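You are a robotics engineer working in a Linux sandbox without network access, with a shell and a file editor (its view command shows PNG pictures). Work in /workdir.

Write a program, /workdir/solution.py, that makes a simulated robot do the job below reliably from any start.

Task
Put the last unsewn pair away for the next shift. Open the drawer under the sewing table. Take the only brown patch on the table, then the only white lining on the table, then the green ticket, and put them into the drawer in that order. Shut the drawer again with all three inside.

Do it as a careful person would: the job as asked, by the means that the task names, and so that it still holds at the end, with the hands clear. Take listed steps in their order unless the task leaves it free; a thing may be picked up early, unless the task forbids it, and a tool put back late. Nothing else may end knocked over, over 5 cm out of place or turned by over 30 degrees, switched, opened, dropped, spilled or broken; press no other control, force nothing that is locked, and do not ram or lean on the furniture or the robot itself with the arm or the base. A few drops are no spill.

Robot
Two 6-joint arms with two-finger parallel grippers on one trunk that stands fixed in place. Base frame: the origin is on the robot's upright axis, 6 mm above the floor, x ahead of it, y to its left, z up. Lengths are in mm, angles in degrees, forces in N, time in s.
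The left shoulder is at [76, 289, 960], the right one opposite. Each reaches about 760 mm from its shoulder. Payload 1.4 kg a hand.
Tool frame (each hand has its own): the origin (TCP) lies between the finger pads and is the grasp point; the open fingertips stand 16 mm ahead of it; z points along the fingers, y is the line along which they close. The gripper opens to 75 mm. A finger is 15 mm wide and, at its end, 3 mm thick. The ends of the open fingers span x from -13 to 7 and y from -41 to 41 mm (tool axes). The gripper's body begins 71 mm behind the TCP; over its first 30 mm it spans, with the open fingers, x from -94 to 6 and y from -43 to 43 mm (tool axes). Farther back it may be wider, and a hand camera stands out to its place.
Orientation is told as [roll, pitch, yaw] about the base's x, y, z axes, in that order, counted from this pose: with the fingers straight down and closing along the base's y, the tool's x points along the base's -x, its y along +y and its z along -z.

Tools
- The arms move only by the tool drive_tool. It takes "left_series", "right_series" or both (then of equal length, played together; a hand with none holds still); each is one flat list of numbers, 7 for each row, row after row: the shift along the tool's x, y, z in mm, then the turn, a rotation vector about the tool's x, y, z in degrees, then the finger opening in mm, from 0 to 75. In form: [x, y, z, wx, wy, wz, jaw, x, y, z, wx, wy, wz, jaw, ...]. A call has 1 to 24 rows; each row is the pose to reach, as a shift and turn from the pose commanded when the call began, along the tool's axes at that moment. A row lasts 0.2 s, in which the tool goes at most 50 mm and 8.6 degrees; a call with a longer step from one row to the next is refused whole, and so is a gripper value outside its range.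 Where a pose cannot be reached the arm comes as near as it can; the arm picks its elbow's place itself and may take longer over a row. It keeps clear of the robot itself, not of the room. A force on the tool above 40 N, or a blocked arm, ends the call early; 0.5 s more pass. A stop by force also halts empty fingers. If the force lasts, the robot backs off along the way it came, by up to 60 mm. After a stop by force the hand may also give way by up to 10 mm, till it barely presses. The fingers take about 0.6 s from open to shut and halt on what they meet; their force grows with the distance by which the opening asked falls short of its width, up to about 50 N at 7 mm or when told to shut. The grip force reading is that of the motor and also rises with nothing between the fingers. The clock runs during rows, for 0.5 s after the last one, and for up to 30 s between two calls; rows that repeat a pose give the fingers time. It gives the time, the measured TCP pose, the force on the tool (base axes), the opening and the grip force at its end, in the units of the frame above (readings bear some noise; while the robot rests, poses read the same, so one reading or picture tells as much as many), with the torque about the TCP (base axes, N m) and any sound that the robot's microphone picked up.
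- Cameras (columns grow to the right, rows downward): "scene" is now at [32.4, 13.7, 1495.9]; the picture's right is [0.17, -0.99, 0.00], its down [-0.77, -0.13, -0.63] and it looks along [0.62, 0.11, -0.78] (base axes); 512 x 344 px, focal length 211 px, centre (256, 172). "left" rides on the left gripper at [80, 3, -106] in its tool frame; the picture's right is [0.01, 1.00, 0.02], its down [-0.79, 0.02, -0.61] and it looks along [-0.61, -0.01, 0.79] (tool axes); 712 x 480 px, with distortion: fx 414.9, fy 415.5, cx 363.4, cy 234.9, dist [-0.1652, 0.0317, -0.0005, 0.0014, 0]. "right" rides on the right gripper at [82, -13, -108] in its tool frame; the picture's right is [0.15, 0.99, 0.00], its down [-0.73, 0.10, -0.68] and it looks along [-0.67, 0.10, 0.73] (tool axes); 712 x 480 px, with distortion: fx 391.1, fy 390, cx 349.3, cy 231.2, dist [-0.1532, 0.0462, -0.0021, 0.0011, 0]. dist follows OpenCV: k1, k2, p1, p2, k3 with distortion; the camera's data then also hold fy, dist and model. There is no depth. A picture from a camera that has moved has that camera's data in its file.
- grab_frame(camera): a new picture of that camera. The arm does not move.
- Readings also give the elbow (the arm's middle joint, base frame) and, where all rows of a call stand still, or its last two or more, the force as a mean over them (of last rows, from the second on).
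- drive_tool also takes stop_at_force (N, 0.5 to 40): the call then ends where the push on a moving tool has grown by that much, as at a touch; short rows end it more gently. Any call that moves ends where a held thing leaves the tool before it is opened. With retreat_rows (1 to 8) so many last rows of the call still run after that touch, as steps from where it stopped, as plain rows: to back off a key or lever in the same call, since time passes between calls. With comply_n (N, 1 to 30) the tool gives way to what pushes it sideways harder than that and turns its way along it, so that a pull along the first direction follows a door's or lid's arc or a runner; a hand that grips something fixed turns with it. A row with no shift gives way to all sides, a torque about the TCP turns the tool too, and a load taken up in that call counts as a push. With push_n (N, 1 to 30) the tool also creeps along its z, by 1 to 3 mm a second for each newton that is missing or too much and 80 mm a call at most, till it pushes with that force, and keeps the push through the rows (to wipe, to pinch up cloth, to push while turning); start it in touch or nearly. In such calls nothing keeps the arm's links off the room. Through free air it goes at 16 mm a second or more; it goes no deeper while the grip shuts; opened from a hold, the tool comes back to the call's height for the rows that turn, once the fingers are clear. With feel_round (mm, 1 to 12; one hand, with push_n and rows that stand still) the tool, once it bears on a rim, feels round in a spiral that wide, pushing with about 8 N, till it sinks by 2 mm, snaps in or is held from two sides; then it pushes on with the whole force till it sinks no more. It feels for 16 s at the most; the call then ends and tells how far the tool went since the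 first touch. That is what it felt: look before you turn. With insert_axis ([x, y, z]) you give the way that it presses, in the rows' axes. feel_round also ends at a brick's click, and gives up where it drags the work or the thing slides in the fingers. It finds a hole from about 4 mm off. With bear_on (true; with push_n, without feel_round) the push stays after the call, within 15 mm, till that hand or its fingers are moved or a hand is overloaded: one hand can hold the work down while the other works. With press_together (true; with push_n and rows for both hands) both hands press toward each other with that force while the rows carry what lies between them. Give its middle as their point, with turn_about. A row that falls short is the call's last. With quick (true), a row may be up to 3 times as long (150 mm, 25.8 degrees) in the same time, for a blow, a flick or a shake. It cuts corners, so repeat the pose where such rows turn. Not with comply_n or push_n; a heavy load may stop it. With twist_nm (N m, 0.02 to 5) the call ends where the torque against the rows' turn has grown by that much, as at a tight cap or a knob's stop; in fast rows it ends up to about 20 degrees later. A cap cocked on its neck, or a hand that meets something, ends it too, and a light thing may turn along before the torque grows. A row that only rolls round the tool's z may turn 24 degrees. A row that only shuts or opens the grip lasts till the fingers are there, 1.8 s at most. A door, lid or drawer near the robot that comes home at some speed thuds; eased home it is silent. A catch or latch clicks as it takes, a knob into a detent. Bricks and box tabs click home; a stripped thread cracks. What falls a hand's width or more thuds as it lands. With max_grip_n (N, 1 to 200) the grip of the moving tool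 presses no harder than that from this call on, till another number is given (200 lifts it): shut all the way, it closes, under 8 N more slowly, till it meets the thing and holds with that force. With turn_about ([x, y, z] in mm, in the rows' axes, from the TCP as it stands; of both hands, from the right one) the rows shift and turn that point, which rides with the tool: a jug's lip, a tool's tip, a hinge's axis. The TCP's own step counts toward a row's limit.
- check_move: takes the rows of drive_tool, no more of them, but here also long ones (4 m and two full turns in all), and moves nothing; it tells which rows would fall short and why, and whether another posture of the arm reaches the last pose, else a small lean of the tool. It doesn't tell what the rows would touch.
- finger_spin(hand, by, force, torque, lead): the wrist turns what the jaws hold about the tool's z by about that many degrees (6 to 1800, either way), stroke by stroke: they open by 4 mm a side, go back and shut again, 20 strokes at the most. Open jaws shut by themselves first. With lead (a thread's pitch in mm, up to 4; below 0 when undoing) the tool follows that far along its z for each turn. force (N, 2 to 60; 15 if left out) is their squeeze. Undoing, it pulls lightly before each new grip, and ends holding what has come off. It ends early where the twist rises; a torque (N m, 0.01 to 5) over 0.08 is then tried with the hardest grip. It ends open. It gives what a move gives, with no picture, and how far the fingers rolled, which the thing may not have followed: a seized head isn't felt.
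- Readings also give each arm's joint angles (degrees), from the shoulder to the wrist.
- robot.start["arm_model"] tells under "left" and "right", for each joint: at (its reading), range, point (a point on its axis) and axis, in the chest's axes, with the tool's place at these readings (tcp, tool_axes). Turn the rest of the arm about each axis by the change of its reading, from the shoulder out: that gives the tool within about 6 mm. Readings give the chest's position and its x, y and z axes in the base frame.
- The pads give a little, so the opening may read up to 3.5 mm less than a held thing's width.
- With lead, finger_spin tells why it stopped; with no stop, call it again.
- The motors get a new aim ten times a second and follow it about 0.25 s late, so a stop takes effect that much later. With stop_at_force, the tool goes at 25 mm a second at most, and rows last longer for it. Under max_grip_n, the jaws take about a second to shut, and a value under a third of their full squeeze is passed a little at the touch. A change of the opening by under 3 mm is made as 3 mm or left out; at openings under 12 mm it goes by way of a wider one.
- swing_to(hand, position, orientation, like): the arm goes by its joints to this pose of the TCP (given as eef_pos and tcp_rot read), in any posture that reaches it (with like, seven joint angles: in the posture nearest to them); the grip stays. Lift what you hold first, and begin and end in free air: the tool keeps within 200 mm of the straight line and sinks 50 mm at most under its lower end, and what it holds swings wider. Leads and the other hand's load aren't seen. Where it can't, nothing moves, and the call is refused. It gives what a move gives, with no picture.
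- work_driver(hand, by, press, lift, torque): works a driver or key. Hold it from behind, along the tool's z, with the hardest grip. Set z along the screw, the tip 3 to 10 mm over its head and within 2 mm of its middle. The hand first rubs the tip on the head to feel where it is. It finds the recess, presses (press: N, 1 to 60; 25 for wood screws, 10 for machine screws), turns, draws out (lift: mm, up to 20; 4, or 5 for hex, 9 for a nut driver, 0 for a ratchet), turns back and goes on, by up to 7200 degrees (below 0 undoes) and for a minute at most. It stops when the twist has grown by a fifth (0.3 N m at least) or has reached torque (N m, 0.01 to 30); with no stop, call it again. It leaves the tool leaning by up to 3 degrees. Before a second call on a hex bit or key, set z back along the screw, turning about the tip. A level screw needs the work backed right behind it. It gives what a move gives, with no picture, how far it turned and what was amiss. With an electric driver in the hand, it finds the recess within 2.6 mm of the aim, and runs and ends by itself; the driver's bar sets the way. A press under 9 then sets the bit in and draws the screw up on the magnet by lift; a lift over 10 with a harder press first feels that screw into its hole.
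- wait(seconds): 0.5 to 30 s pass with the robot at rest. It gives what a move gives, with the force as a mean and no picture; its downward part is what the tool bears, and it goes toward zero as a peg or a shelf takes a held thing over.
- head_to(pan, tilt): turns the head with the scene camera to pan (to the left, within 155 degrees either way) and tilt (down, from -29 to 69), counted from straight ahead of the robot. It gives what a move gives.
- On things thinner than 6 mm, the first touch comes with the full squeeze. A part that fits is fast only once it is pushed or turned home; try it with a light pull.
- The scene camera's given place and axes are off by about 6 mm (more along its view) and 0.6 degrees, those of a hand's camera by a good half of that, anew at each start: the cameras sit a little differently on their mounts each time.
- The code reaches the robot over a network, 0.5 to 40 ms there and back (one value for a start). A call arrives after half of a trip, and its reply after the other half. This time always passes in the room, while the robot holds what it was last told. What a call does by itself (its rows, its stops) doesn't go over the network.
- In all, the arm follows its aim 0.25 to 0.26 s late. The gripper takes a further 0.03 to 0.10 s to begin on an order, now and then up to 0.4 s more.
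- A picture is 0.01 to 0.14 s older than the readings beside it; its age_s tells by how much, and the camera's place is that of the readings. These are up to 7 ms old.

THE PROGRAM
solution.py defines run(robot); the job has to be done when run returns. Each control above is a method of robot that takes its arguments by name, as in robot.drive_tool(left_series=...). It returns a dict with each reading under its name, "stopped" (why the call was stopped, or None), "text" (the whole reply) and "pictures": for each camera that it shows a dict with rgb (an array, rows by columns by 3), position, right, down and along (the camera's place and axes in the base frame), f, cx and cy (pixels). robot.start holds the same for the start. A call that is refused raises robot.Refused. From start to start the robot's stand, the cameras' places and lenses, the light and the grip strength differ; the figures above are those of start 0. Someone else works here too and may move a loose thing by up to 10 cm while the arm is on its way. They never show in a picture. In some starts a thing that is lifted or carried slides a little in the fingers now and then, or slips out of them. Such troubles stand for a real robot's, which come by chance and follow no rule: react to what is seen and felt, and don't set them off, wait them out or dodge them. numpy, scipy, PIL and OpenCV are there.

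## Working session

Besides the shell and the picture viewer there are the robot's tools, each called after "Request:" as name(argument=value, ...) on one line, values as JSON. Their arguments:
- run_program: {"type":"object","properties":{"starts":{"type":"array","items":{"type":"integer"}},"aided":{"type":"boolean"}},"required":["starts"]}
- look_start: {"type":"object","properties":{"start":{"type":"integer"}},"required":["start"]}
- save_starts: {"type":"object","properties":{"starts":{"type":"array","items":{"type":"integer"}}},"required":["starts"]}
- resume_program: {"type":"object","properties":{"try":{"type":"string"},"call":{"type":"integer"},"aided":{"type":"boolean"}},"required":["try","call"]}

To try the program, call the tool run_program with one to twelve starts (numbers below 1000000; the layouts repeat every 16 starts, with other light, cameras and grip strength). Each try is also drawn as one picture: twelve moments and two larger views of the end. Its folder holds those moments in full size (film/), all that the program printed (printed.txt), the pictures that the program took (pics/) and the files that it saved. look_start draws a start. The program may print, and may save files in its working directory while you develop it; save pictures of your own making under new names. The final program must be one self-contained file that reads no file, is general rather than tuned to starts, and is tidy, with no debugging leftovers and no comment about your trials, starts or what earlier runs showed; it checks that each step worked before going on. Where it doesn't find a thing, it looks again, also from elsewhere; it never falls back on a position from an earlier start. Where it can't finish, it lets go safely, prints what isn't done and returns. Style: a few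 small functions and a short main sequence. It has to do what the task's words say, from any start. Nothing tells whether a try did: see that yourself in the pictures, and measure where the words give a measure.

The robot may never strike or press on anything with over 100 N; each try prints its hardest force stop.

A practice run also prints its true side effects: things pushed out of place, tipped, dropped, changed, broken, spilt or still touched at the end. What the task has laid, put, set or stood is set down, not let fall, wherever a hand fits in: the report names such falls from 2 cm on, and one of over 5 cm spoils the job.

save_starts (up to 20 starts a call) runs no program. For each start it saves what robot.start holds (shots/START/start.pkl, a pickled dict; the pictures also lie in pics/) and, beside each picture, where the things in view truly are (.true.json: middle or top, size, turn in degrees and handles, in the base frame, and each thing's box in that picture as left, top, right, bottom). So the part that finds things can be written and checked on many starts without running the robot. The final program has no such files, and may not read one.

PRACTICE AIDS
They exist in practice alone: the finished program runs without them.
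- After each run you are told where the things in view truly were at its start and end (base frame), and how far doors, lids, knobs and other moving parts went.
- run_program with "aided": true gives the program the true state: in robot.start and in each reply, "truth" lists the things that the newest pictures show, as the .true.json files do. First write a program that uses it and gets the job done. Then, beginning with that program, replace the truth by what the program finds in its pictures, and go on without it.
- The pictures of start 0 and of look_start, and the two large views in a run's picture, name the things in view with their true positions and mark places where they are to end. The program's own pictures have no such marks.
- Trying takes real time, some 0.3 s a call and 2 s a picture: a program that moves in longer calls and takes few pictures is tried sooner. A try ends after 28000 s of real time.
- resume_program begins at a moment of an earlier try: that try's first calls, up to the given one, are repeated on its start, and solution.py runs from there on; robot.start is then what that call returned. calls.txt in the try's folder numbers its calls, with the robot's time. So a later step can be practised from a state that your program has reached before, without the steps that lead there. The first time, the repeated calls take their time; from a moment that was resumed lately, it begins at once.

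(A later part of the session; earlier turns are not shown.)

View /workdir/dev/o.png

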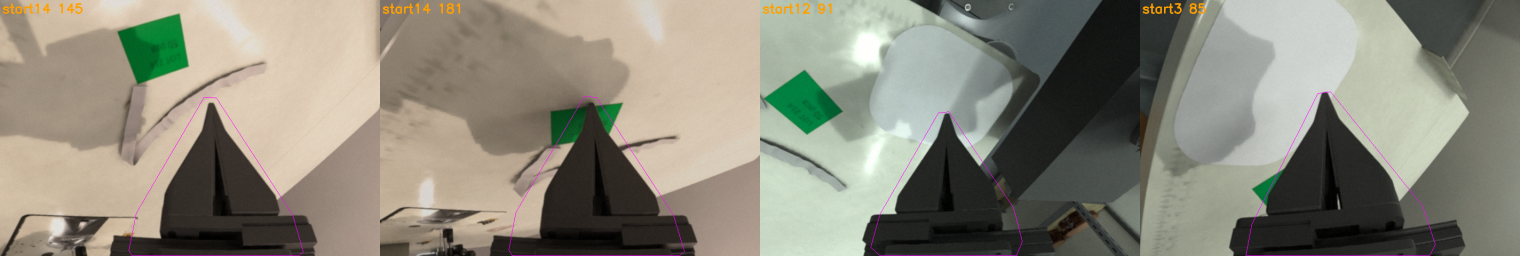

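```bash
cd /workdir && wc -l src/*.py dev/*.py && cat src/10_head.py src/20_arm.py
```

```text
    98 src/10_head.py
   247 src/20_arm.py
   149 src/30_vision.py
    87 src/35_pieces.py
   348 src/40_steps.py
   930 dev/core.py
    29 dev/dg.py
    23 dev/e1.py
    18 dev/e2.py
    24 dev/e3.py
    59 dev/e4.py
     5 dev/ed.py
    27 dev/fake.py
    29 dev/feas.py
     1 dev/frames.py
   147 dev/lib.py
    78 dev/log.py
     8 dev/m.py
    11 dev/mont.py
    15 dev/ov.py
    29 dev/plan.py
    12 dev/t.py
    25 dev/t2.py
     7 dev/t3.py
    23 dev/tf.py
    12 dev/tr.py
    15 dev/tr2.py
     9 dev/u.py
    34 dev/ve.py
     8 dev/vf.py
    13 dev/vh.py
  2520 total
"""Put the brown patch, the white lining and the green ticket into the sewing table's drawer.

Each piece is slid part way over the table's front edge, taken by its faces and laid down.

Table frame (mm): the origin lies on the top's front edge above the drawer's middle;
u runs into the table, v along the edge to the left, w up.
"""
from contextlib import suppress
from functools import partial
from itertools import product

import cv2
import numpy as np
from scipy import ndimage, optimize
from scipy.spatial.transform import Rotation

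PATCH, LINING, TICKET = "brown patch", "white lining", "green ticket"
SIZES = {PATCH: (135, 165), LINING: (127, 157), TICKET: (52, 52)}  # roughly

# The furniture's build; where it stands is found by the cameras and by touch.
TOP = ((0, -945, -40), (825, 280, 0))
MACHINE = ((90, -900, 0), (320, -245, 315))
THREAD_STAND = ((300, -945, 0), (560, -600, 900))
USUAL_HEIGHT = 760
HANDLE = np.array([-14.5, 0.0, -82.0])  # middle of the bar when the drawer is shut
DRAWER_FLOOR = -108
PULL, OPEN_ENOUGH = 215, 165
OVERHANG = 20  # enough to grip, too little for cloth to droop or card to tip

# The robot's build: the plate under its shoulders, and balls (x, y, z, radius) round a hand.
PLATE = ((-150, -415, 855), (160, 415, 895))
HAND = np.array([(-25, 12, -60, 20), (-25, -12, -60, 20), (-20, 24, -90, 22), (-20, -24, -90, 22),
                 (-68, 24, -90, 26), (-68, -24, -90, 26), (-44, 0, -125, 35), (-44, 0, -166, 38),
                 (30, 0, -120, 18), (88, 0, -116, 30)], float)
FINGER = np.array([(x, y, 17) for x in (-12, 6) for y in (-2, 4)]
                  + [(x, y, z) for x in (-50, -8) for y in (-2, 36) for z in (-58, -75)], float)
TIP = np.array([-3.0, 0.0, 16.0])  # the fingertips' middle in the tool frame
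FINGERS_DOWN = np.diag([-1.0, 1.0, -1.0])
FINGERS_AHEAD = np.array([[0.0, 0, 1], [0, 1, 0], [-1, 0, 0]])
UP = np.array([0.0, 0.0, 1.0])


class Trouble(Exception):
    """A step could not be done."""


# ---------------------------------------------------------------- geometry

def turn(vector):
    return cv2.Rodrigues(np.radians(np.asarray(vector, float)))[0]


def turn_vector(matrix):
    return Rotation.from_matrix(matrix).as_rotvec(degrees=True)


def length(vector):
    return float(np.linalg.norm(vector))


def box_distance(points, box):
    excess = np.maximum(np.array(box[0]) - points, points - np.array(box[1]))
    return np.linalg.norm(np.maximum(excess, 0), axis=1) + np.minimum(excess.max(axis=1), 0)


class Table:
    """The table frame, and how far the drawer stands out."""

    def __init__(self, origin, axes, pulled=0.0):
        self.origin, self.axes, self.pulled = np.array(origin, float), axes, pulled

    def base(self, local):
        return self.origin + np.asarray(local, float) @ self.axes.T

    def local(self, base):
        return (np.asarray(base) - self.origin) @ self.axes

    def shifted(self, shift, rotation=(0, 0, 0)):
        return Table(self.base(shift), self.axes @ turn(rotation), self.pulled)

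    def pose(self, tip, dip, lean, roll, back=0.0):
        """A hand pose `back` short of `tip`: the fingers dip below u, lean toward v and roll."""
        axes = self.axes @ turn([0, dip, 0]) @ turn([0, 0, lean]) @ turn([roll, 0, 0]) @ FINGERS_AHEAD
        return self.base(tip) - back * axes[:, 2], axes

    def handle(self):
        return HANDLE - (self.pulled, 0, 0)

    def with_drawer(self, pulled):
        return Table(self.origin, self.axes, pulled)

    def distance(self, points):
        front, points = 18 - self.pulled, self.local(points)
        walls = [((front, -133, -112), (front + 5, 133, -50)),
                 ((front, 127, -112), (30, 133, -50)), ((front, -133, -112), (30, -127, -50))]
        return np.min([box_distance(points, box) for box in (TOP, MACHINE, THREAD_STAND, *walls)], axis=0)


# ---------------------------------------------------------------- arms

class Chain:
    """One arm's kinematics. A pose is the fingertips' place and the tool's axes.

    Angles count from the posture with the upper arm upright and all the rest pointing ahead.
    """

    def __init__(self, start, side):
        model = start["arm_model"][side]
        used = [i for i, (low, high) in enumerate(model["range"]) if high > low]
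        home = np.array([0, 0, 90, 0, 90, 0])
        points = np.vstack([np.array(model["point"])[used], model["tcp"]]) + start["chest position"]
        axes = np.array(model["axis"])[used]
        for i, angle in enumerate(home - np.array(model["at"])[used]):
            rotation = turn(axes[i] * angle)
            points[i + 1:] = points[i] + (points[i + 1:] - points[i]) @ rotation.T
            axes[i + 1:] = axes[i + 1:] @ rotation.T
        signs = np.sign(axes.sum(axis=1, keepdims=True))
        self.limits = np.sort((np.array(model["range"])[used] - home[:, None]) * signs)
        self.limits[4] = np.clip(self.limits[4], -78, 78)  # farther out the wrist is nearly singular
        points[4, 2] = points[5, 2]
        points[5] = points[4]
        points[6] += FINGERS_AHEAD @ TIP
        self.foot, self.links = points[0], np.diff(points, axis=0)

    def forward(self, angles):
        """The joints' places, ending with the fingertips, and the tool's axes."""
        places, rotation = [self.foot], np.eye(3)
        for axis, angle, link in zip(np.eye(3)[[2, 1, 1, 1, 2, 0]], angles, self.links):
            rotation = rotation @ turn(axis * angle)
            places.append(places[-1] + rotation @ link)
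        return np.array(places), rotation @ FINGERS_AHEAD

    def pose(self, angles):
        places, axes = self.forward(angles)
        return places[-1], axes

    def inverse(self, pose):
        """The angles for a pose, and how many degrees they keep from their ends."""
        rotation = pose[1] @ FINGERS_AHEAD.T
        wrist = pose[0] - rotation @ self.links[5] - self.foot
        swing = np.arctan2(wrist[1], wrist[0])
        m = turn([0, 0, -np.degrees(swing)]) @ rotation
        pitch = np.arctan2(-m[2, 0], m[0, 0])
        upper, fore, neck = np.linalg.norm(self.links[1:4], axis=1)
        out = np.hypot(*wrist[:2]) - neck * np.cos(pitch) - self.links[0, 0]
        up = wrist[2] + neck * np.sin(pitch) - self.links[0, 2]
        bend = np.arccos(np.clip((out ** 2 + up ** 2 - upper ** 2 - fore ** 2) / (2 * upper * fore), -1, 1))
        shoulder = np.arctan2(out, up) - np.arctan2(fore * np.sin(bend), upper + fore * np.cos(bend))
        elbow = bend - np.arctan2(self.links[2, 0], self.links[2, 2])
        angles = np.degrees([swing, shoulder, elbow, pitch - shoulder - elbow,
                             np.arcsin(np.clip(m[1, 0], -1, 1)), np.arctan2(-m[1, 2], m[1, 1])])
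        spare = min(np.min(angles - self.limits[:, 0]), np.min(self.limits[:, 1] - angles))
        return angles, min(spare, np.degrees(bend) - 22)

    def clearance(self, table, angles, jaw):
        """How far the hand (but for its fingers) and the forearm keep from the furniture and the trunk."""
        places, axes = self.forward(angles)
        hand = HAND[:, :3] - TIP
        hand[:2, 1] += (jaw / 2, -jaw / 2)
        balls = np.vstack([places[-1] + hand @ axes.T, np.linspace(places[2], places[3], 4)])
        gaps = np.minimum(table.distance(balls), box_distance(balls, PLATE) - 15)
        return np.min(gaps - np.r_[HAND[:, 3], 45, 35, 35, 50])

    def room(self, table, pose, jaw=0.0):
        """How easily a pose is taken: the least of its clearance and its joints' spare travel."""
        angles, spare = self.inverse(pose)
        return 3 * spare if spare < 0 else min(3 * spare, self.clearance(table, angles, jaw))

    def sweep(self, postures):
        """Closely spaced postures along straight joint moves through the given ones."""
        way = []
        for a, b in zip(postures, postures[1:]):
            fine = [self.pose(angles) for angles in np.linspace(a, b, 9)]
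            widest = max(max(length(q[0] - p[0]) / 36, length(turn_vector(p[1].T @ q[1])) / 7.5)
                         for p, q in zip(fine, fine[1:]))
            way += list(np.linspace(a, b, int(8 * widest) + 2)[1:])
        return way


class Arm:
    """Moves one hand. `aim` is the pose that it was last told to take, `level` the height (w)
    that it read when it last touched the top."""

    def __init__(self, robot, side):
        self.robot, self.side = robot, side
        self.chain = Chain(robot.start, side)
        self.reading = robot.start
        self.aim, self.jaw, self.level = self.pose(), self.width(), 0.0

    def pose(self):
        angles = self.reading[self.side + "_tcp_rot"]
        axes = Rotation.from_euler("xyz", angles, degrees=True).as_matrix() @ FINGERS_DOWN
        return self.reading[self.side + "_eef_pos"] + axes @ TIP, axes

    def lowest(self, table):
        """The height (w) of the lowest corner of the shut fingertips."""
        place, axes = self.pose()
        return table.local(place)[2] - np.abs(axes[2, :2]) @ (7.5, 3)

    def width(self):
        return float(np.clip(self.reading[self.side + "_gripper_width"], 0, 75))

    def holds(self):
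        """Whether the shut fingers have a sheet between them."""
        return 0.5 < self.width() < 6

    def look(self):
        """A picture from the hand's camera, with a mask of what the gripper hides in it."""
        picture = dict(self.robot.grab_frame(camera=self.side)["pictures"][self.side])
        place, axes = self.pose()
        finger = FINGER + (0, self.width() / 2, 0)
        hidden = np.zeros(picture["rgb"].shape[:2], np.uint8)
        for part in (finger, finger * (1, -1, 1)):
            corners = np.column_stack(project(picture, place + (part - TIP) @ axes.T))
            cv2.fillConvexPoly(hidden, cv2.convexHull(np.int32(corners)), 1)
        return dict(picture, hidden=hidden > 0)

    def follow(self, poses, **options):
        """Drive through poses, one a row. False if the robot stopped on the way."""
        for first in range(0, len(poses), 18):
            part = poses[first:first + 18]
            place, axes = self.aim
            rows = [np.r_[(p - a @ TIP - place) @ axes + TIP, turn_vector(axes.T @ a), self.jaw]
                    for p, a in part]
            self.reading = self.robot.drive_tool(**{self.side + "_series": np.ravel(rows).tolist()}, **options)
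            self.aim = part[-1]
            if self.reading["stopped"] or f"row {len(part)}:" in self.reading["text"]:
                self.aim = self.pose()
                return False
        return True

    def line(self, pose, step=30.0, hold=0, **options):
        """Go straight to a pose, `step` mm a row, and stay there for `hold` rows."""
        place, axes = self.aim
        shift, rotation = pose[0] - place, turn_vector(pose[1] @ axes.T)
        count = int(max(length(shift) / step, length(rotation) / min(7, step / 2))) + 1
        poses = [(place + shift * i / count, turn(rotation * i / count) @ axes) for i in range(1, count + 1)]
        return self.follow(poses + [pose] * hold, **options)

    def shift(self, by, step=30.0, **options):
        return self.line((self.aim[0] + by, self.aim[1]), step, **options)

    def reach(self, pose, step=30.0):
        """Go straight to a pose in free air and make up for what the soft joints leave."""
        arrived = self.line(pose, step)
        miss = pose[0] - self.pose()[0]
        return self.shift(miss) if arrived and 2.5 < length(miss) < 16 else arrived

    def touch(self, direction, most, step=30.0):
        """Creep on in a direction till the hand is held up. False if it meets nothing."""
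        gone = [self.pose()[0] @ direction]
        while 6 * len(gone) < most + 18:
            if not self.shift(6 * direction, step):
                return True
            gone.append(self.pose()[0] @ direction)
            if len(gone) > 2 and gone[-1] - gone[-3] < 3.5:
                return True
        return False

    def relax(self):
        """Stop pressing on what the hand touches."""
        self.line(self.pose(), 12)

    def grip(self, jaw, **options):
        self.jaw = jaw
        self.follow([self.aim] * 2, **options)

    def travel(self, table, pose):
        """Go to a pose through free air, by a short way that keeps well clear of everything."""
        def posture(end, rise=0.0):
            angles = self.chain.inverse((end[0] + UP * rise, end[1]))[0]
            return np.clip(angles, *(self.chain.limits + (4, -4)).T) if rise else angles

        def gap(angles):
            place, axes = self.chain.pose(angles)
            tips = place + np.outer((-0.5, 0.5), axes[:, 1] * self.jaw)
            return min(table.distance(tips).min() - 8, self.chain.clearance(table, angles, self.jaw))

        here, there = posture(self.aim), posture(pose)
        outs, ins = ([[], [posture(end, 70)], [posture(end, 150)], [posture(end, 70), raised(posture(end)[0])]]
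                     for end in (self.aim, pose))
        ways = [self.chain.sweep([here, *a, *b[::-1], there]) for a, b in product(outs, ins)]
        way, gaps = min(((way, np.array([gap(angles) for angles in way])) for way in ways),
                        key=lambda offer: np.sum(1 + np.maximum(50 - offer[1], 0) ** 2 / 80))
        if gaps.min() < min(12, gap(here) - 6, gap(there) - 6):
            raise Trouble(f"the {self.side} arm has no clear way")
        if not self.follow([self.chain.pose(angles) for angles in way[:-1]] + [pose]):
            raise Trouble(f"the {self.side} arm was stopped on its way")


def raised(swing):
    """The posture that holds a hand high and near its shoulder."""
    return np.array([swing, -18.0, -12, 78, 0, 0])


class Cell:
    """The robot with its two arms, and what it knows of the table."""

    def __init__(self, robot):
        self.robot = robot
        self.arms = [Arm(robot, "left"), Arm(robot, "right")]
        self.table = None
        self.busy = None
        self.tried = []

    def look(self):
        """A picture from the head, with the hands out of the way."""
        self.use(None)
        return self.robot.grab_frame(camera="scene")["pictures"]["scene"]

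    def park(self, arm):
        """Hold a hand high and turned away from the work."""
        toward = self.table.origin - arm.chain.foot
        swing = np.degrees(np.arctan2(toward[1], toward[0])) + (95 if arm.side == "left" else -95)
        arm.travel(self.table, arm.chain.pose(raised(np.clip(swing, -115, 115))))

    def use(self, arm):
        if self.busy not in (None, arm):
            self.park(self.busy)
        self.busy = arm

    def choose(self, what, options, stages, cost):
        """The arm and option whose stages, each (table, pose, jaw), are reached best and cheapest.
        What has been tried before in the same step costs more."""
        def price(arm, option):
            repeats = sum(key == (what, arm) and length(np.subtract(option, old)) < 20 for key, old in self.tried)
            return cost(*option) + 3 * (arm is not self.busy) + 5 * repeats

        offers = sorted(((price(*offer), *offer) for offer in product(self.arms, options)), key=lambda o: o[0])
        best, best_score = None, -np.inf
        for expense, arm, option in offers:
            room, needed = 30.0, max(4, np.exp((best_score + expense) / 25))
            for stage in stages(*option):
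                if room <= needed:
                    break
                room = min(room, arm.chain.room(*stage))
            if room > needed:
                best, best_score = (arm, option), 25 * np.log(room) - expense
                self.score = room
        if best is None:
            raise Trouble(f"no hand can reach to {what}")
        self.tried.append(((what, best[0]), best[1]))
        return best
```

```bash
cd /workdir && cat src/40_steps.py
```

```text
# ---------------------------------------------------------------- the drawer

def survey(cell):
    """Find the table and its drawer, with both hands out of the way."""
    for pan in (15, 45, -20, 80, -55):
        cell.robot.head_to(pan=pan, tilt=50)
        rough = find_table(cell.look(), 0.35)
        if rough is None:
            continue
        cell.table = rough
        for arm in cell.arms:
            cell.park(arm)
        x, y, _ = rough.base((100, 0, 0))
        cell.robot.head_to(pan=float(np.degrees(np.arctan2(y, x))), tilt=50)
        picture = cell.look()
        table = find_table(picture, 0.7)
        pulled = table and find_pull(picture, table)
        if pulled is not None:
            cell.table = table.with_drawer(pulled)
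            return
    raise Trouble("the table and its drawer were not found")


def watch_drawer(cell):
    """A picture from the head; the drawer's place is taken from it."""
    picture = cell.look()
    pulled = find_pull(picture, cell.table)
    if pulled is not None:
        cell.table.pulled = pulled
    return picture


def handle_view(table, dip, lean, roll):
    """A pose before the handle from which the hand's camera sees all of it."""
    place, axes = table.pose(table.handle(), dip + table.pulled / 20, lean, roll, 65)
    return place + 18 * axes[:, 0], axes


def plan_drawer(cell, goals):
    table = cell.table

    def stages(goal, first, last, lean, roll):
        end = table.with_drawer(goal)
        yield end, table.pose(end.handle(), last, lean, roll, 35), 30
        yield table, handle_view(table, first, lean, roll), 46
        for pulled, dip in np.linspace((table.pulled, first), (goal, last), 4):
            drawer = table.with_drawer(pulled)
            yield drawer.shifted((12, 0, 0)), table.pose(drawer.handle(), dip, lean, roll, -14), 24

    def cost(goal, first, last, lean, roll):
        steep = sum(0.3 * abs(dip - 42) if pulled < 80 else 0.1 * abs(dip - 55)
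                    for pulled, dip in ((table.pulled, first), (goal, last)))
        return steep + 0.15 * abs(lean) + 0.4 * abs(goals[0] - goal)

    dips = (35, 42, 50, 60, 70, 80)
    return cell.choose("the drawer's handle", product(goals, dips, dips, range(-30, 31, 15), (90, -90)), stages, cost)


def grip_handle(cell, arm, stance):
    """Close the fingers on the handle's bar. Gives the table as this hand finds it, or None."""
    table, arm.jaw = cell.table, 46
    arm.travel(table, handle_view(table, *stance))
    offset = find_handle(arm.look(), table, 40)
    if offset is None:
        return None
    table, arm.jaw = table.shifted(offset), 34
    arm.reach(table.pose(table.handle(), *stance, 28))
    offset = find_handle(arm.look(), table, 24)
    table = table if offset is None else table.shifted(offset)
    arm.reach(table.pose(table.handle(), *stance, -14), 12)
    arm.grip(0)
    return table


def move_drawer(cell, goals):
    """Take the drawer by its handle to one of the goals; a goal of 0 eases it home."""
    arm, (goal, first, last, lean, roll) = plan_drawer(cell, goals)
    cell.use(arm)
    table = grip_handle(cell, arm, (first, lean, roll))
    if table is None:
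        return False
    arrived = False
    if 6 < arm.width() < 14:
        inward = table.axes[:, 0]
        end = table.pose(table.with_drawer(max(goal, 18)).handle(), last, lean, roll, -14)
        moving = arm.line(end, 12)
        for _ in range(6):
            left = (end[0] - arm.pose()[0]) @ inward
            if not moving or abs(left) < 5:
                break
            moving = arm.shift(inward * np.clip(left, -25, 25), 8)
        arrived = abs(left) < 25 and (goal > 0 or arm.touch(inward, 50, 1.5)) and arm.width() > 6
        cell.table.pulled = goal + left
        arm.relax()
    arm.grip(30)
    arm.shift(-50 * arm.aim[1][:, 2], 15)
    return arrived


def open_drawer(cell):
    for _ in range(4):
        move_drawer(cell, (PULL, PULL - 15, PULL - 30))
        watch_drawer(cell)
        if cell.table.pulled > OPEN_ENOUGH:
            return
    raise Trouble("the drawer did not open")


def shut_drawer(cell):
    for _ in range(4):
        home = move_drawer(cell, (0,))
        watch_drawer(cell)
        if home and cell.table.pulled < 7:
            return
    raise Trouble("the drawer did not shut")


# ---------------------------------------------------------------- the pieces

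def plan_slide(cell, places):
    """An arm and a stance for shut fingertips at these places, with a good view of the front edge."""
    table = cell.table

    def stages(*stance):
        return ((table, table.pose(place, *stance), 0) for place in places)

    def cost(dip, lean, roll):
        axes = table.axes.T @ table.pose((0, 0, 0), dip, lean, roll)[1]
        askew = np.degrees(np.arctan2(abs(axes[0, 1]), abs(axes[1, 1])))
        camera_height = axes[2] @ (HAND[-1, :3] - TIP)
        return 0.2 * np.hypot(dip - 75, lean) + 0.15 * abs(askew - 35) + 0.3 * max(0, 85 - camera_height) + (roll < 0)

    stances = product(range(35, 106, 10), range(-45, 46, 15), (-65, -50, -35, -15, 15, 35, 50, 65))
    return cell.choose("the piece", stances, stages, cost)


def plan_take(cell, what, piece, spots, wanted):
    """An arm, a spot (v) on the edge and the stances to take a piece there and lay it down."""
    table = cell.table.with_drawer(cell.table.pulled + 20)  # the hand may come near the drawer's front
    ends = (-70,) if piece == TICKET else (-115, -100, -85)

    def stages(v, dip, lean, roll, end, steep):
        down = np.array([end, -15, DRAWER_FLOOR + 24])
        yield table, table.pose((-55, v, 0), dip, lean, roll), 56
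        yield table, table.pose((5, v, 0), dip, lean, roll), 56
        yield table, table.pose(down + (-25, 0, 10), steep + 10, lean, roll), 36
        yield table, table.pose((end + 15, -15, 10), steep + 10, lean, roll), 36
        yield table, table.pose(down, steep, lean, roll), 36
        yield table, table.pose((-55, v, 50), dip, lean, roll), 56
        yield table, table.pose((-55, -15, 0), dip + 10, lean, roll), 0

    def cost(v, dip, lean, roll, end, steep):
        return 0.1 * abs(v - wanted) + 0.5 * dip + 0.2 * abs(lean) + 0.15 * (end - ends[0]) + 0.1 * steep

    options = product(spots, (12, 18, 24, 30), range(-30, 31, 15), (-90, 90), ends, (50, 60, 70))
    return cell.choose(what, options, stages, cost)


def locate(cell, piece, picture):
    """The middle of a piece on the top: in a head picture, else as the hands see it from nearby."""
    outline = Plan(picture, cell.table).outline(piece)
    for height, v, arm in product((130, 60), (150, 0, -150), cell.arms):
        if outline is not None:
            break
        views = [cell.table.pose((110, v, height), dip, lean, 0) for dip in (80, 65, 50) for lean in (0, -25, 25)]
        views = [view for view in views if arm.chain.room(cell.table, view) > 25]
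        if views:
            cell.use(arm)
            arm.jaw = 0
            arm.travel(cell.table, views[0])
            outline = Plan(arm.look(), cell.table).outline(piece)
    if outline is None:
        raise Trouble(f"the {piece} was not found")
    return middle(outline)


def press_on(cell, piece, place, spot):
    """Set shut fingertips on a piece's middle, following it if it is moved. Gives the arm, or None."""
    for _ in range(4):
        ends = (place, (SIZES[piece][0] / 2 - 15, spot))
        arm, stance = plan_slide(cell, [(*end, height) for end in ends for height in (0, 65)])
        cell.use(arm)
        table, arm.jaw = cell.table.shifted(UP * arm.level), 0
        arm.travel(table, table.pose((*place, 65), *stance))
        outline = Plan(arm.look(), table).outline(piece)
        if outline is None and piece != LINING:
            return None
        seen = place if outline is None else middle(outline)
        if length(seen - place) < 30:
            break
        place = seen
    above = table.pose((*(place + seen) / 2, 32), *stance)
    arm.line(above, 12)
    arm.shift((above[0] - arm.pose()[0]) * (1, 1, 0) - 4 * UP)
    if not arm.touch(-UP, 75):
        arm.shift(UP * 100)
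        return None
    arm.level = arm.lowest(cell.table)
    return arm


def see_overhang(arm, table, piece):
    """The frame of the edge as a hand over the top sees it, and the fingertips and the piece in it."""
    picture = arm.look()
    v = table.local(arm.pose()[0])[1]
    table = find_edge(picture, table, 0, v, 125 if piece == LINING else 0) or table
    tips = table.local(arm.pose()[0])[:2]
    return table, tips, Plan(picture, table).outline(piece, tips)


def slide_to_edge(cell, piece, place, harder):
    """Slide a piece till it juts out over the drawer. Gives its middle there (v), or None."""
    spot = plan_take(cell, "the table's edge", piece, range(-85, 101, 15), place[1])[1][0]
    arm = press_on(cell, piece, place, spot)
    if arm is None:
        return None
    table = cell.table.shifted(UP * arm.level)
    arm.shift(UP * (arm.pose()[0] - arm.aim[0] - 14 - harder))
    for _ in range(24):
        table, tips, outline = see_overhang(arm, table.shifted(UP * arm.lowest(table)), piece)
        if outline is None or cv2.pointPolygonTest(np.float32(outline), tuple(tips), True) < -15:
            break
        aside = spot - tips[1] if abs(spot - tips[1]) > 12 else 0
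        overhang = min(OVERHANG, np.ptp(outline[:, 0]) / 2 - 13) - (8 if aside else 0)
        outward = min(outline[:, 0].min() + overhang, tips[0] - 10)
        if not aside and -5 < outward < 2.5:
            break
        most = max(20, tips[0] - 110)
        step = (np.clip(-outward, -most, most), np.clip(aside, -45, 45) if outward < 12 else 0, 0)
        if not arm.shift(cell.table.axes @ step, 8):
            break
    arm.relax()
    arm.shift(cell.table.axes @ (3, 0, 40), 10)
    _, _, outline = see_overhang(arm, table, piece)
    return middle(outline)[1] if outline is not None and 10 < -outline[:, 0].min() < 34 else None


def sight_edge(picture, table, piece, v):
    """The line of sight onto the top's front edge, as an equation for its u and w; or None."""
    seen = find_edge(picture, table, 2, v, 125 if piece == LINING else 0)
    if seen is None:
        return None
    camera, edge = table.local([picture["position"], seen.base((0, v, 0))])
    return (edge[2] - camera[2]) / camera[0], 1, edge[2]


def take(arm, table, piece, v, stance):
    """Grip the part that juts out by its faces. Gives the table as this hand finds it, or None."""
    def solve(*equations):
        rows = np.array(equations)
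        u, w = np.linalg.lstsq(rows[:, :2], rows[:, 2], rcond=None)[0]
        frame = table.shifted((u, 0, w))
        return frame, v if piece == LINING else Plan(picture, frame).crossing(piece)

    arm.jaw, sights = 56, []
    arm.travel(table, table.pose((-55, v, 50), *stance))
    for u in (-58, -26):
        picture = arm.look()
        sights.append(sight_edge(picture, table, piece, v))
        edge, v = solve(*sights, (0.1, 0, 0)) if sights[-1] else (None, None)
        if v is None:
            return None
        arm.reach(edge.pose((u, v, 3), *stance), 15)
    if not arm.touch(table.axes[:, 0], 60):  # the lower fingertip meets the top's front face
        return None
    face = table.local(arm.pose()[0])[0] - arm.jaw / 2 * np.sin(np.radians(stance[0]))
    edge, v = solve(sights[-1], (1, 0, face))
    if v is None:
        return None
    arm.reach(edge.pose((-2, v, 9), *stance), 8)
    arm.grip(0)
    return edge if arm.holds() else None


def back_off(arm, table):
    """Leave the top's edge with an empty hand."""
    arm.grip(56)
    arm.shift(table.axes[:, 0] * np.clip(-55 - table.local(arm.aim[0])[0], -80, 0), 12)
    arm.shift(UP * (50 - table.local(arm.aim[0])[2]), 15)


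def lay(arm, table, v, stance, end, steep):
    """Draw the held piece off the top and down onto the drawer's floor, and let go of it there."""
    dip, lean, roll = stance
    down = np.array([end, v, DRAWER_FLOOR + 24])
    way = [table.pose((-25, table.local(arm.aim[0])[1], 14), *stance),
           table.pose((-55, v, 2), dip + 10, lean, roll), table.pose(down, steep, lean, roll)]
    for pose in way:
        if not arm.line(pose, 10) and not (arm.holds() and arm.line(pose, 10)):
            break
    else:
        arm.reach(way[-1])
        arm.grip(36)
        arm.line(table.pose(down + (-25, 0, 10), steep + 10, lean, roll), 6)
    arm.line((table.base((end + 15, v, 10)), arm.aim[1]), 15)


def put_away(cell, piece):
    """Bring a piece from the top into the drawer, until the head camera sees it lie there."""
    before = None
    for attempt in range(8):
        picture = watch_drawer(cell)
        drawer = Plan(picture, cell.table, DRAWER_FLOOR + 8)
        before = before or drawer
        if drawer.in_drawer(piece, before):
            return
        if cell.table.pulled < OPEN_ENOUGH:
            open_drawer(cell)
            continue
        v = slide_to_edge(cell, piece, locate(cell, piece, picture), min(3 * attempt, 9))
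        if v is None:
            continue
        arm, (_, *stance, end, steep) = plan_take(cell, f"the {piece}'s rim", piece, [v], v)
        cell.use(arm)
        table = take(arm, cell.table.shifted(UP * arm.level), piece, v, stance)
        if table:
            off_middle = table.local(arm.aim[0])[1] - v
            lay(arm, table, np.clip(-20, off_middle - 20, off_middle + 20), stance, end, steep)
        else:
            back_off(arm, cell.table)
    raise Trouble(f"the {piece} could not be brought into the drawer")


def let_go(cell):
    """Open the working hand and take it away from the work."""
    arm = cell.busy
    if arm:
        arm.relax()
        arm.grip(30)
        arm.shift(-50 * arm.aim[1][:, 2], 15)
        cell.use(None)


def run(robot):
    cell = Cell(robot)
    steps = [("find the table", survey), ("open the drawer", open_drawer),
             *((f"put the {piece} in", partial(put_away, piece=piece)) for piece in (PATCH, LINING, TICKET)),
             ("shut the drawer", shut_drawer)]
    for done, (_, step) in enumerate(steps):
        cell.tried.clear()
        try:
            step(cell)
        except (Trouble, robot.Refused) as reason:
            print(f"Stopped: {reason}. Not done: {', '.join(name for name, _ in steps[done:])}.")
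            with suppress(Trouble, robot.Refused):
                let_go(cell)
            return
    print("The patch, the lining and the ticket lie in the shut drawer.")
```

```bash
cd /workdir && cat src/30_vision.py src/35_pieces.py
```

```text
# ---------------------------------------------------------------- seeing

def project(picture, points):
    """Pixel columns and rows of base-frame points."""
    offset = points - picture["position"]
    depth = np.maximum(offset @ picture["along"], 1e-3)
    x, y = offset @ picture["right"] / depth, offset @ picture["down"] / depth
    k1, k2, p1, p2, k3 = picture.get("dist", np.zeros(5))
    r2 = x * x + y * y
    gain = 1 + r2 * (k1 + r2 * (k2 + r2 * k3))
    column = picture["cx"] + picture["f"] * (x * gain + 2 * p1 * x * y + p2 * (r2 + 2 * x * x))
    row = picture["cy"] + picture.get("fy", picture["f"]) * (y * gain + p1 * (r2 + 2 * y * y) + 2 * p2 * x * y)
    return np.where(r2 < 4, column, -9), np.where(r2 < 4, row, -9)


def sample(picture, image, points):
    """What an image holds where the points show in it; NaN for points out of view."""
    column, row = project(picture, points)
    return ndimage.map_coordinates(image, [row, column], order=1, cval=np.nan)


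def colours(picture, blur=0.7):
    return np.log(cv2.GaussianBlur(picture["rgb"].astype(np.float32), (0, 0), blur) + 8)


def brightness(picture, blur=0.7):
    """The logarithm of a picture's brightness; NaN where the gripper hides the view."""
    return np.where(picture.get("hidden", False), np.nan, colours(picture, blur).mean(axis=2))


def grid(us, vs, ws=(0.0,)):
    return np.stack(np.meshgrid(us, vs, ws, indexing="ij"), axis=-1).squeeze()


def contrast(bright, dark, most):
    return np.clip(np.nan_to_num(bright - dark), -most, most) / most


def find_table(picture, enough):
    """The frame in which the top's bright rectangle fits best; None if not `enough` of its rim shows."""
    image, step = brightness(picture, 1.0), 10
    (_, right, _), (depth, left, _) = TOP
    us, vs = np.arange(100, 1700, step), np.arange(-1700, 1100, step)
    deep, wide = depth // step, (left - right) // step
    best = (0.0, None)
    for yaw in np.arange(-110, 111, 2.0):
        frame = Table((0, 0, USUAL_HEIGHT), turn([0, 0, yaw]))
        view = sample(picture, image, frame.base(grid(us, vs)))
        along = np.cumsum(contrast(np.roll(view, -1, 0), np.roll(view, 2, 0), 0.5), axis=1)
        across = np.cumsum(contrast(np.roll(view, 1, 1), np.roll(view, -2, 1), 0.5), axis=0)
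        long_sides, short_sides = along[:, wide:] - along[:, :-wide], across[deep:] - across[:-deep]
        back = ndimage.maximum_filter1d(-long_sides, 11, axis=0)
        score = (long_sides[:-deep] + short_sides[:, wide:] + back[deep:] / 2) / (1.5 * wide + deep)
        i, j = np.unravel_index(score.argmax(), score.shape)
        if score[i, j] > best[0]:
            best = (score[i, j], frame.shifted((us[i], vs[j + wide] - left, 0)))
    find_table.score = best[0]
    if best[0] < enough:
        return None
    table = best[1]
    for _ in range(2):
        table = find_edge(picture, table, 0, 0.0) or table
    offsets = np.arange(-40, 41.0)
    view = sample(picture, brightness(picture), table.base(grid(np.arange(25, 250, 5), left + offsets)))
    fall = np.nan_to_num(np.exp(view[:, :-6]) - np.exp(view[:, 6:])).mean(axis=0)
    return table.shifted((0, offsets[3 + fall.argmax()], 0))


def find_edge(picture, table, axis, v, covered=0.0):
    """The table frame, moved along u (axis 0) or w (axis 2) and turned onto the top's front edge
    as it shows on both sides of v, where a stretch of it may be `covered`; or None."""
    image = brightness(picture)
    camera = table.local(picture["position"])
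    offsets, slants, vs = np.arange(-40, 40.1, 1.0), np.arange(-10, 10.1, 0.25), np.arange(-270, 271, 6.0)
    vs = vs[np.abs(vs) >= covered / 2]
    points = np.zeros((len(offsets), len(slants), len(vs), 3))
    points[..., 1] = v + vs
    points[..., axis] = offsets[:, None, None] + np.tan(np.radians(slants))[:, None] * vs
    pixel = np.linalg.norm(grid([0], v + vs) - camera, axis=1, keepdims=True) / picture["f"]
    inward = np.array([camera[2], 0, -camera[0]]) / length(camera[::2]) * np.maximum(1.5, pixel)

    def rise(line):
        inner, outer, beyond = (sample(picture, image, table.base(line + k * inward)) for k in (1, -1, -3))
        return np.tanh(np.nan_to_num(inner - np.fmax(outer, beyond)) / 0.18), np.nan_to_num(inner)

    steps, level = rise(points)
    lit = np.clip(1 + 0.8 * (level - np.nanpercentile(image, 95)), 0.15, 1)
    upper = score = (steps * lit).mean(axis=2)
    if camera[0] < -20:  # the face's lower edge shows too and tells the two edges apart
        lower = rise(points + (0, 0, TOP[0][2]))[0].mean(axis=2)
        score = upper + 0.5 * ndimage.maximum_filter(lower, (21, 17))
    i, j = np.unravel_index(score.argmax(), score.shape)
    find_edge.score = upper[i, j], offsets[i], slants[j]
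    if upper[i, j] < 0.065:
        return None
    across = np.eye(3)[axis]
    return table.shifted(across * offsets[i] + (0, v, 0), np.cross((0, slants[j], 0), across)).shifted((0, -v, 0))


def handle_shape():
    """Points along the middle of the handle's bow, from the bar's middle, and its direction there."""
    half = np.array([(22, 44.5), (17, 44.5), (12, 44.5), (8, 43.5), (4.5, 41.5), (2, 39), (0.5, 35.5),
                     (0, 30), (0, 22), (0, 14), (0, 5)])
    points = np.c_[np.vstack([half, half[::-1] * (1, -1)]), np.zeros(2 * len(half))]
    return points, np.gradient(points, axis=0)


def handle_profile(picture, image, table, places, offsets, tilt=(0, 0, 0)):
    """What an image holds beside the bow's middle line, for the handle at each of the places."""
    points, tangents = (part @ turn(tilt).T for part in handle_shape())
    sideways = np.cross(tangents, places.mean(axis=0) + points - table.local(picture["position"]))
    sideways /= np.linalg.norm(sideways, axis=1, keepdims=True)
    return sample(picture, image, table.base(places[:, None] + points + np.multiply.outer(offsets, sideways)[:, None]))


def ridge(left, centre, right):
    return np.tanh(np.nan_to_num(centre - np.maximum(left, right)) / 0.4).mean(axis=-1)


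def find_pull(picture, table):
    """How far the drawer stands out, by its handle in a head picture; None if that is hidden."""
    places = HANDLE + grid(np.arange(-240, 8.0), np.arange(-12, 13, 2.0)).reshape(-1, 3)
    left, *centre, right = handle_profile(picture, brightness(picture, 0.4), table, places, (-8, -2.5, 0, 2.5, 8))
    score = ridge(left, np.mean(centre, axis=0), right)
    find_pull.score = score.max(), places[score.argmax()]
    return HANDLE[0] - places[score.argmax(), 0] if score.max() > 0.3 else None


def find_handle(picture, table, within):
    """How far from its expected place a hand's camera sees the handle, or None.
    The bow is shiny: it counts where it is bright and where its rims show."""
    image = brightness(picture, 1.5)

    def match(offsets, tilt=np.zeros(3)):
        cut = handle_profile(picture, image, table, table.handle() + offsets, np.arange(-9, 10, 3), tilt)
        steps = np.tanh(np.abs(np.nan_to_num(np.diff(cut, axis=0))) / 0.15).mean(axis=2)
        doubt = np.sum((offsets / within) ** 2, axis=1) * 0.1 + np.sum((tilt / 5) ** 2) * 0.01
        return ridge(cut[0], cut[2:5].mean(axis=0), cut[6]) + (-1, 1, 0, 0, 1, -1) @ steps / 2 - doubt

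    sight = table.handle() - table.local(picture["position"])
    across = np.arange(-within, within + 1, 2.0)
    offsets = grid(across[::3], across, across).reshape(-1, 3) @ np.linalg.svd([sight])[2]
    starts = [np.r_[layer[match(layer).argmax()], 0, 0, 0] for layer in np.array_split(offsets, 5)]
    best = min((optimize.minimize(lambda x: -match(x[None, :3], x[3:])[0], x, method="Nelder-Mead", options=dict(
        initial_simplex=np.vstack([x, x + 3 * np.eye(6)]), maxfev=300)) for x in starts), key=lambda r: r.fun)
    find_handle.score = -best.fun, best.x
    return best.x[:3] if best.fun < -0.4 else None


class Plan:
    """A picture laid flat on a level plane of the table frame. Colours are logarithms, counted
    from the top's own. A piece's outline is an array of places (u, v)."""

    CELL = 2.0

    def __init__(self, picture, table, level=0.0):
        places = grid(np.arange(-190, 380, self.CELL), np.arange(-360, 340, self.CELL), [level])
        rgb = np.array([sample(picture, image, table.base(places)) for image in cv2.split(colours(picture))])
        light = sample(picture, brightness(picture), table.base(places))
        top = np.median(rgb[:, light >= np.percentile(np.nan_to_num(light), 97) - 0.25], axis=1)
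        red, green, blue = rgb = rgb - top[:, None, None]
        self.places, self.light = places[..., :2], light - top.mean()
        self.tint = 1.5 * (blue - self.light)
        self.masks = {
            PATCH: (red - blue > 0.22) & (green - blue > 0.04) & (red - green > 0.08) & (red > -1.5),
            LINING: (np.ptp(rgb, axis=0) < 0.2) & (self.light > -0.7),
            TICKET: (green - red > 0.25) & (green - blue > 0.08) & (green > -1.6)}

    def outline(self, piece, near=None):
        """Where a piece lies on the top, or None."""
        if piece == LINING:
            return self.lining(near)
        mask = ndimage.binary_opening(self.masks[piece])
        labels, count = ndimage.label(ndimage.binary_dilation(mask, iterations=4))
        labels *= mask
        areas = np.bincount(labels[self.places[..., 0] > 0], minlength=count + 2)[1:] * self.CELL ** 2
        if areas.max() < 0.15 * np.prod(SIZES[piece]):
            return None
        return cv2.convexHull(self.places[labels == 1 + areas.argmax()].astype(np.float32))[:, 0].astype(float)

    def lining(self, near):
        """The lining is almost as pale as the top, so it is found by the faint steps round its shape.
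        With `near`, it is known to lie there and any part of its rim will do."""
        def steps(field, faint):
            slopes = np.nan_to_num(np.gradient(cv2.GaussianBlur(field, (0, 0), 1.0)))
            slopes *= counted / np.sqrt(cv2.GaussianBlur((slopes ** 2).sum(axis=0), (0, 0), 3.0) + faint ** 2)
            return -np.gradient(slopes[0], axis=0) - np.gradient(slopes[1], axis=1)

        counted, allowed = ndimage.binary_erosion(self.masks[LINING], iterations=4), self.places[..., 0] > 0
        if near is not None:
            counted, allowed = counted | (self.places[..., 0] < 4), np.linalg.norm(self.places - near, axis=-1) < 55
        layers = np.dstack([steps(self.tint, 0.004), steps(self.light, 0.006), self.masks[LINING]])

        def match(shape):
            rim = rounded_oblong(*shape)
            stamp = cv2.fillConvexPoly(np.zeros((121, 121), np.float32),
                                       np.int32(rim[:, ::-1] / self.CELL + 60.5), 1.0)
            tint, light, pale = np.moveaxis(cv2.filter2D(layers, -1, stamp, borderType=0), -1, 0)
            score = (np.maximum(tint, 0) + np.abs(light)) * allowed * (pale > 0.55 * stamp.sum())
            best = np.unravel_index(score.argmax(), score.shape)
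            return score[best] * self.CELL / cv2.arcLength(np.float32(rim), True), shape, rim + self.places[best]

        def best_of(shapes):
            return max(map(match, shapes), key=lambda fit: fit[0])

        size = np.array(SIZES[LINING])
        fit = best_of(np.r_[size * scale, angle] for scale in (0.93, 1, 1.07) for angle in range(0, 180, 15))
        for change in np.vstack([np.diag([6, 6, 4]), np.diag([3, 3, 2])]):
            fit = best_of(fit[1] + change * k for k in range(-2, 3))
        Plan.score = fit[:2]
        return fit[2] if fit[0] > (1.1 if near is None else 0.1) else None

    def in_drawer(self, piece, before):
        """Whether a piece shows in the drawer. The lining is told from the floor by what it brightens."""
        mask = self.masks[piece] & (self.places[..., 0] < 10) & (np.abs(self.places[..., 1]) < 125)
        if piece == LINING:
            mask &= self.light > before.light + 0.35
        return ndimage.binary_opening(mask, iterations=4).sum() * self.CELL ** 2 > 0.25 * np.prod(SIZES[piece])

    def crossing(self, piece):
        """The middle (v) of where a coloured piece crosses the top's front edge, or None."""
        cells = self.places[self.masks[piece] & (np.abs(self.places[..., 0] + 8) < 7)]
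        return np.median(cells[:, 1]) if len(cells) > 12 else None


def rounded_oblong(depth, width, angle):
    round_about = np.linspace(0, 2 * np.pi, 64, endpoint=False)
    circle = np.c_[np.cos(round_about), np.sin(round_about)]
    rim = circle / np.sum(circle ** 4, axis=1, keepdims=True) ** 0.25 * (depth / 2, width / 2)
    return rim @ turn([0, 0, angle])[:2, :2].T


def middle(outline):
    return (outline.min(axis=0) + outline.max(axis=0)) / 2
```

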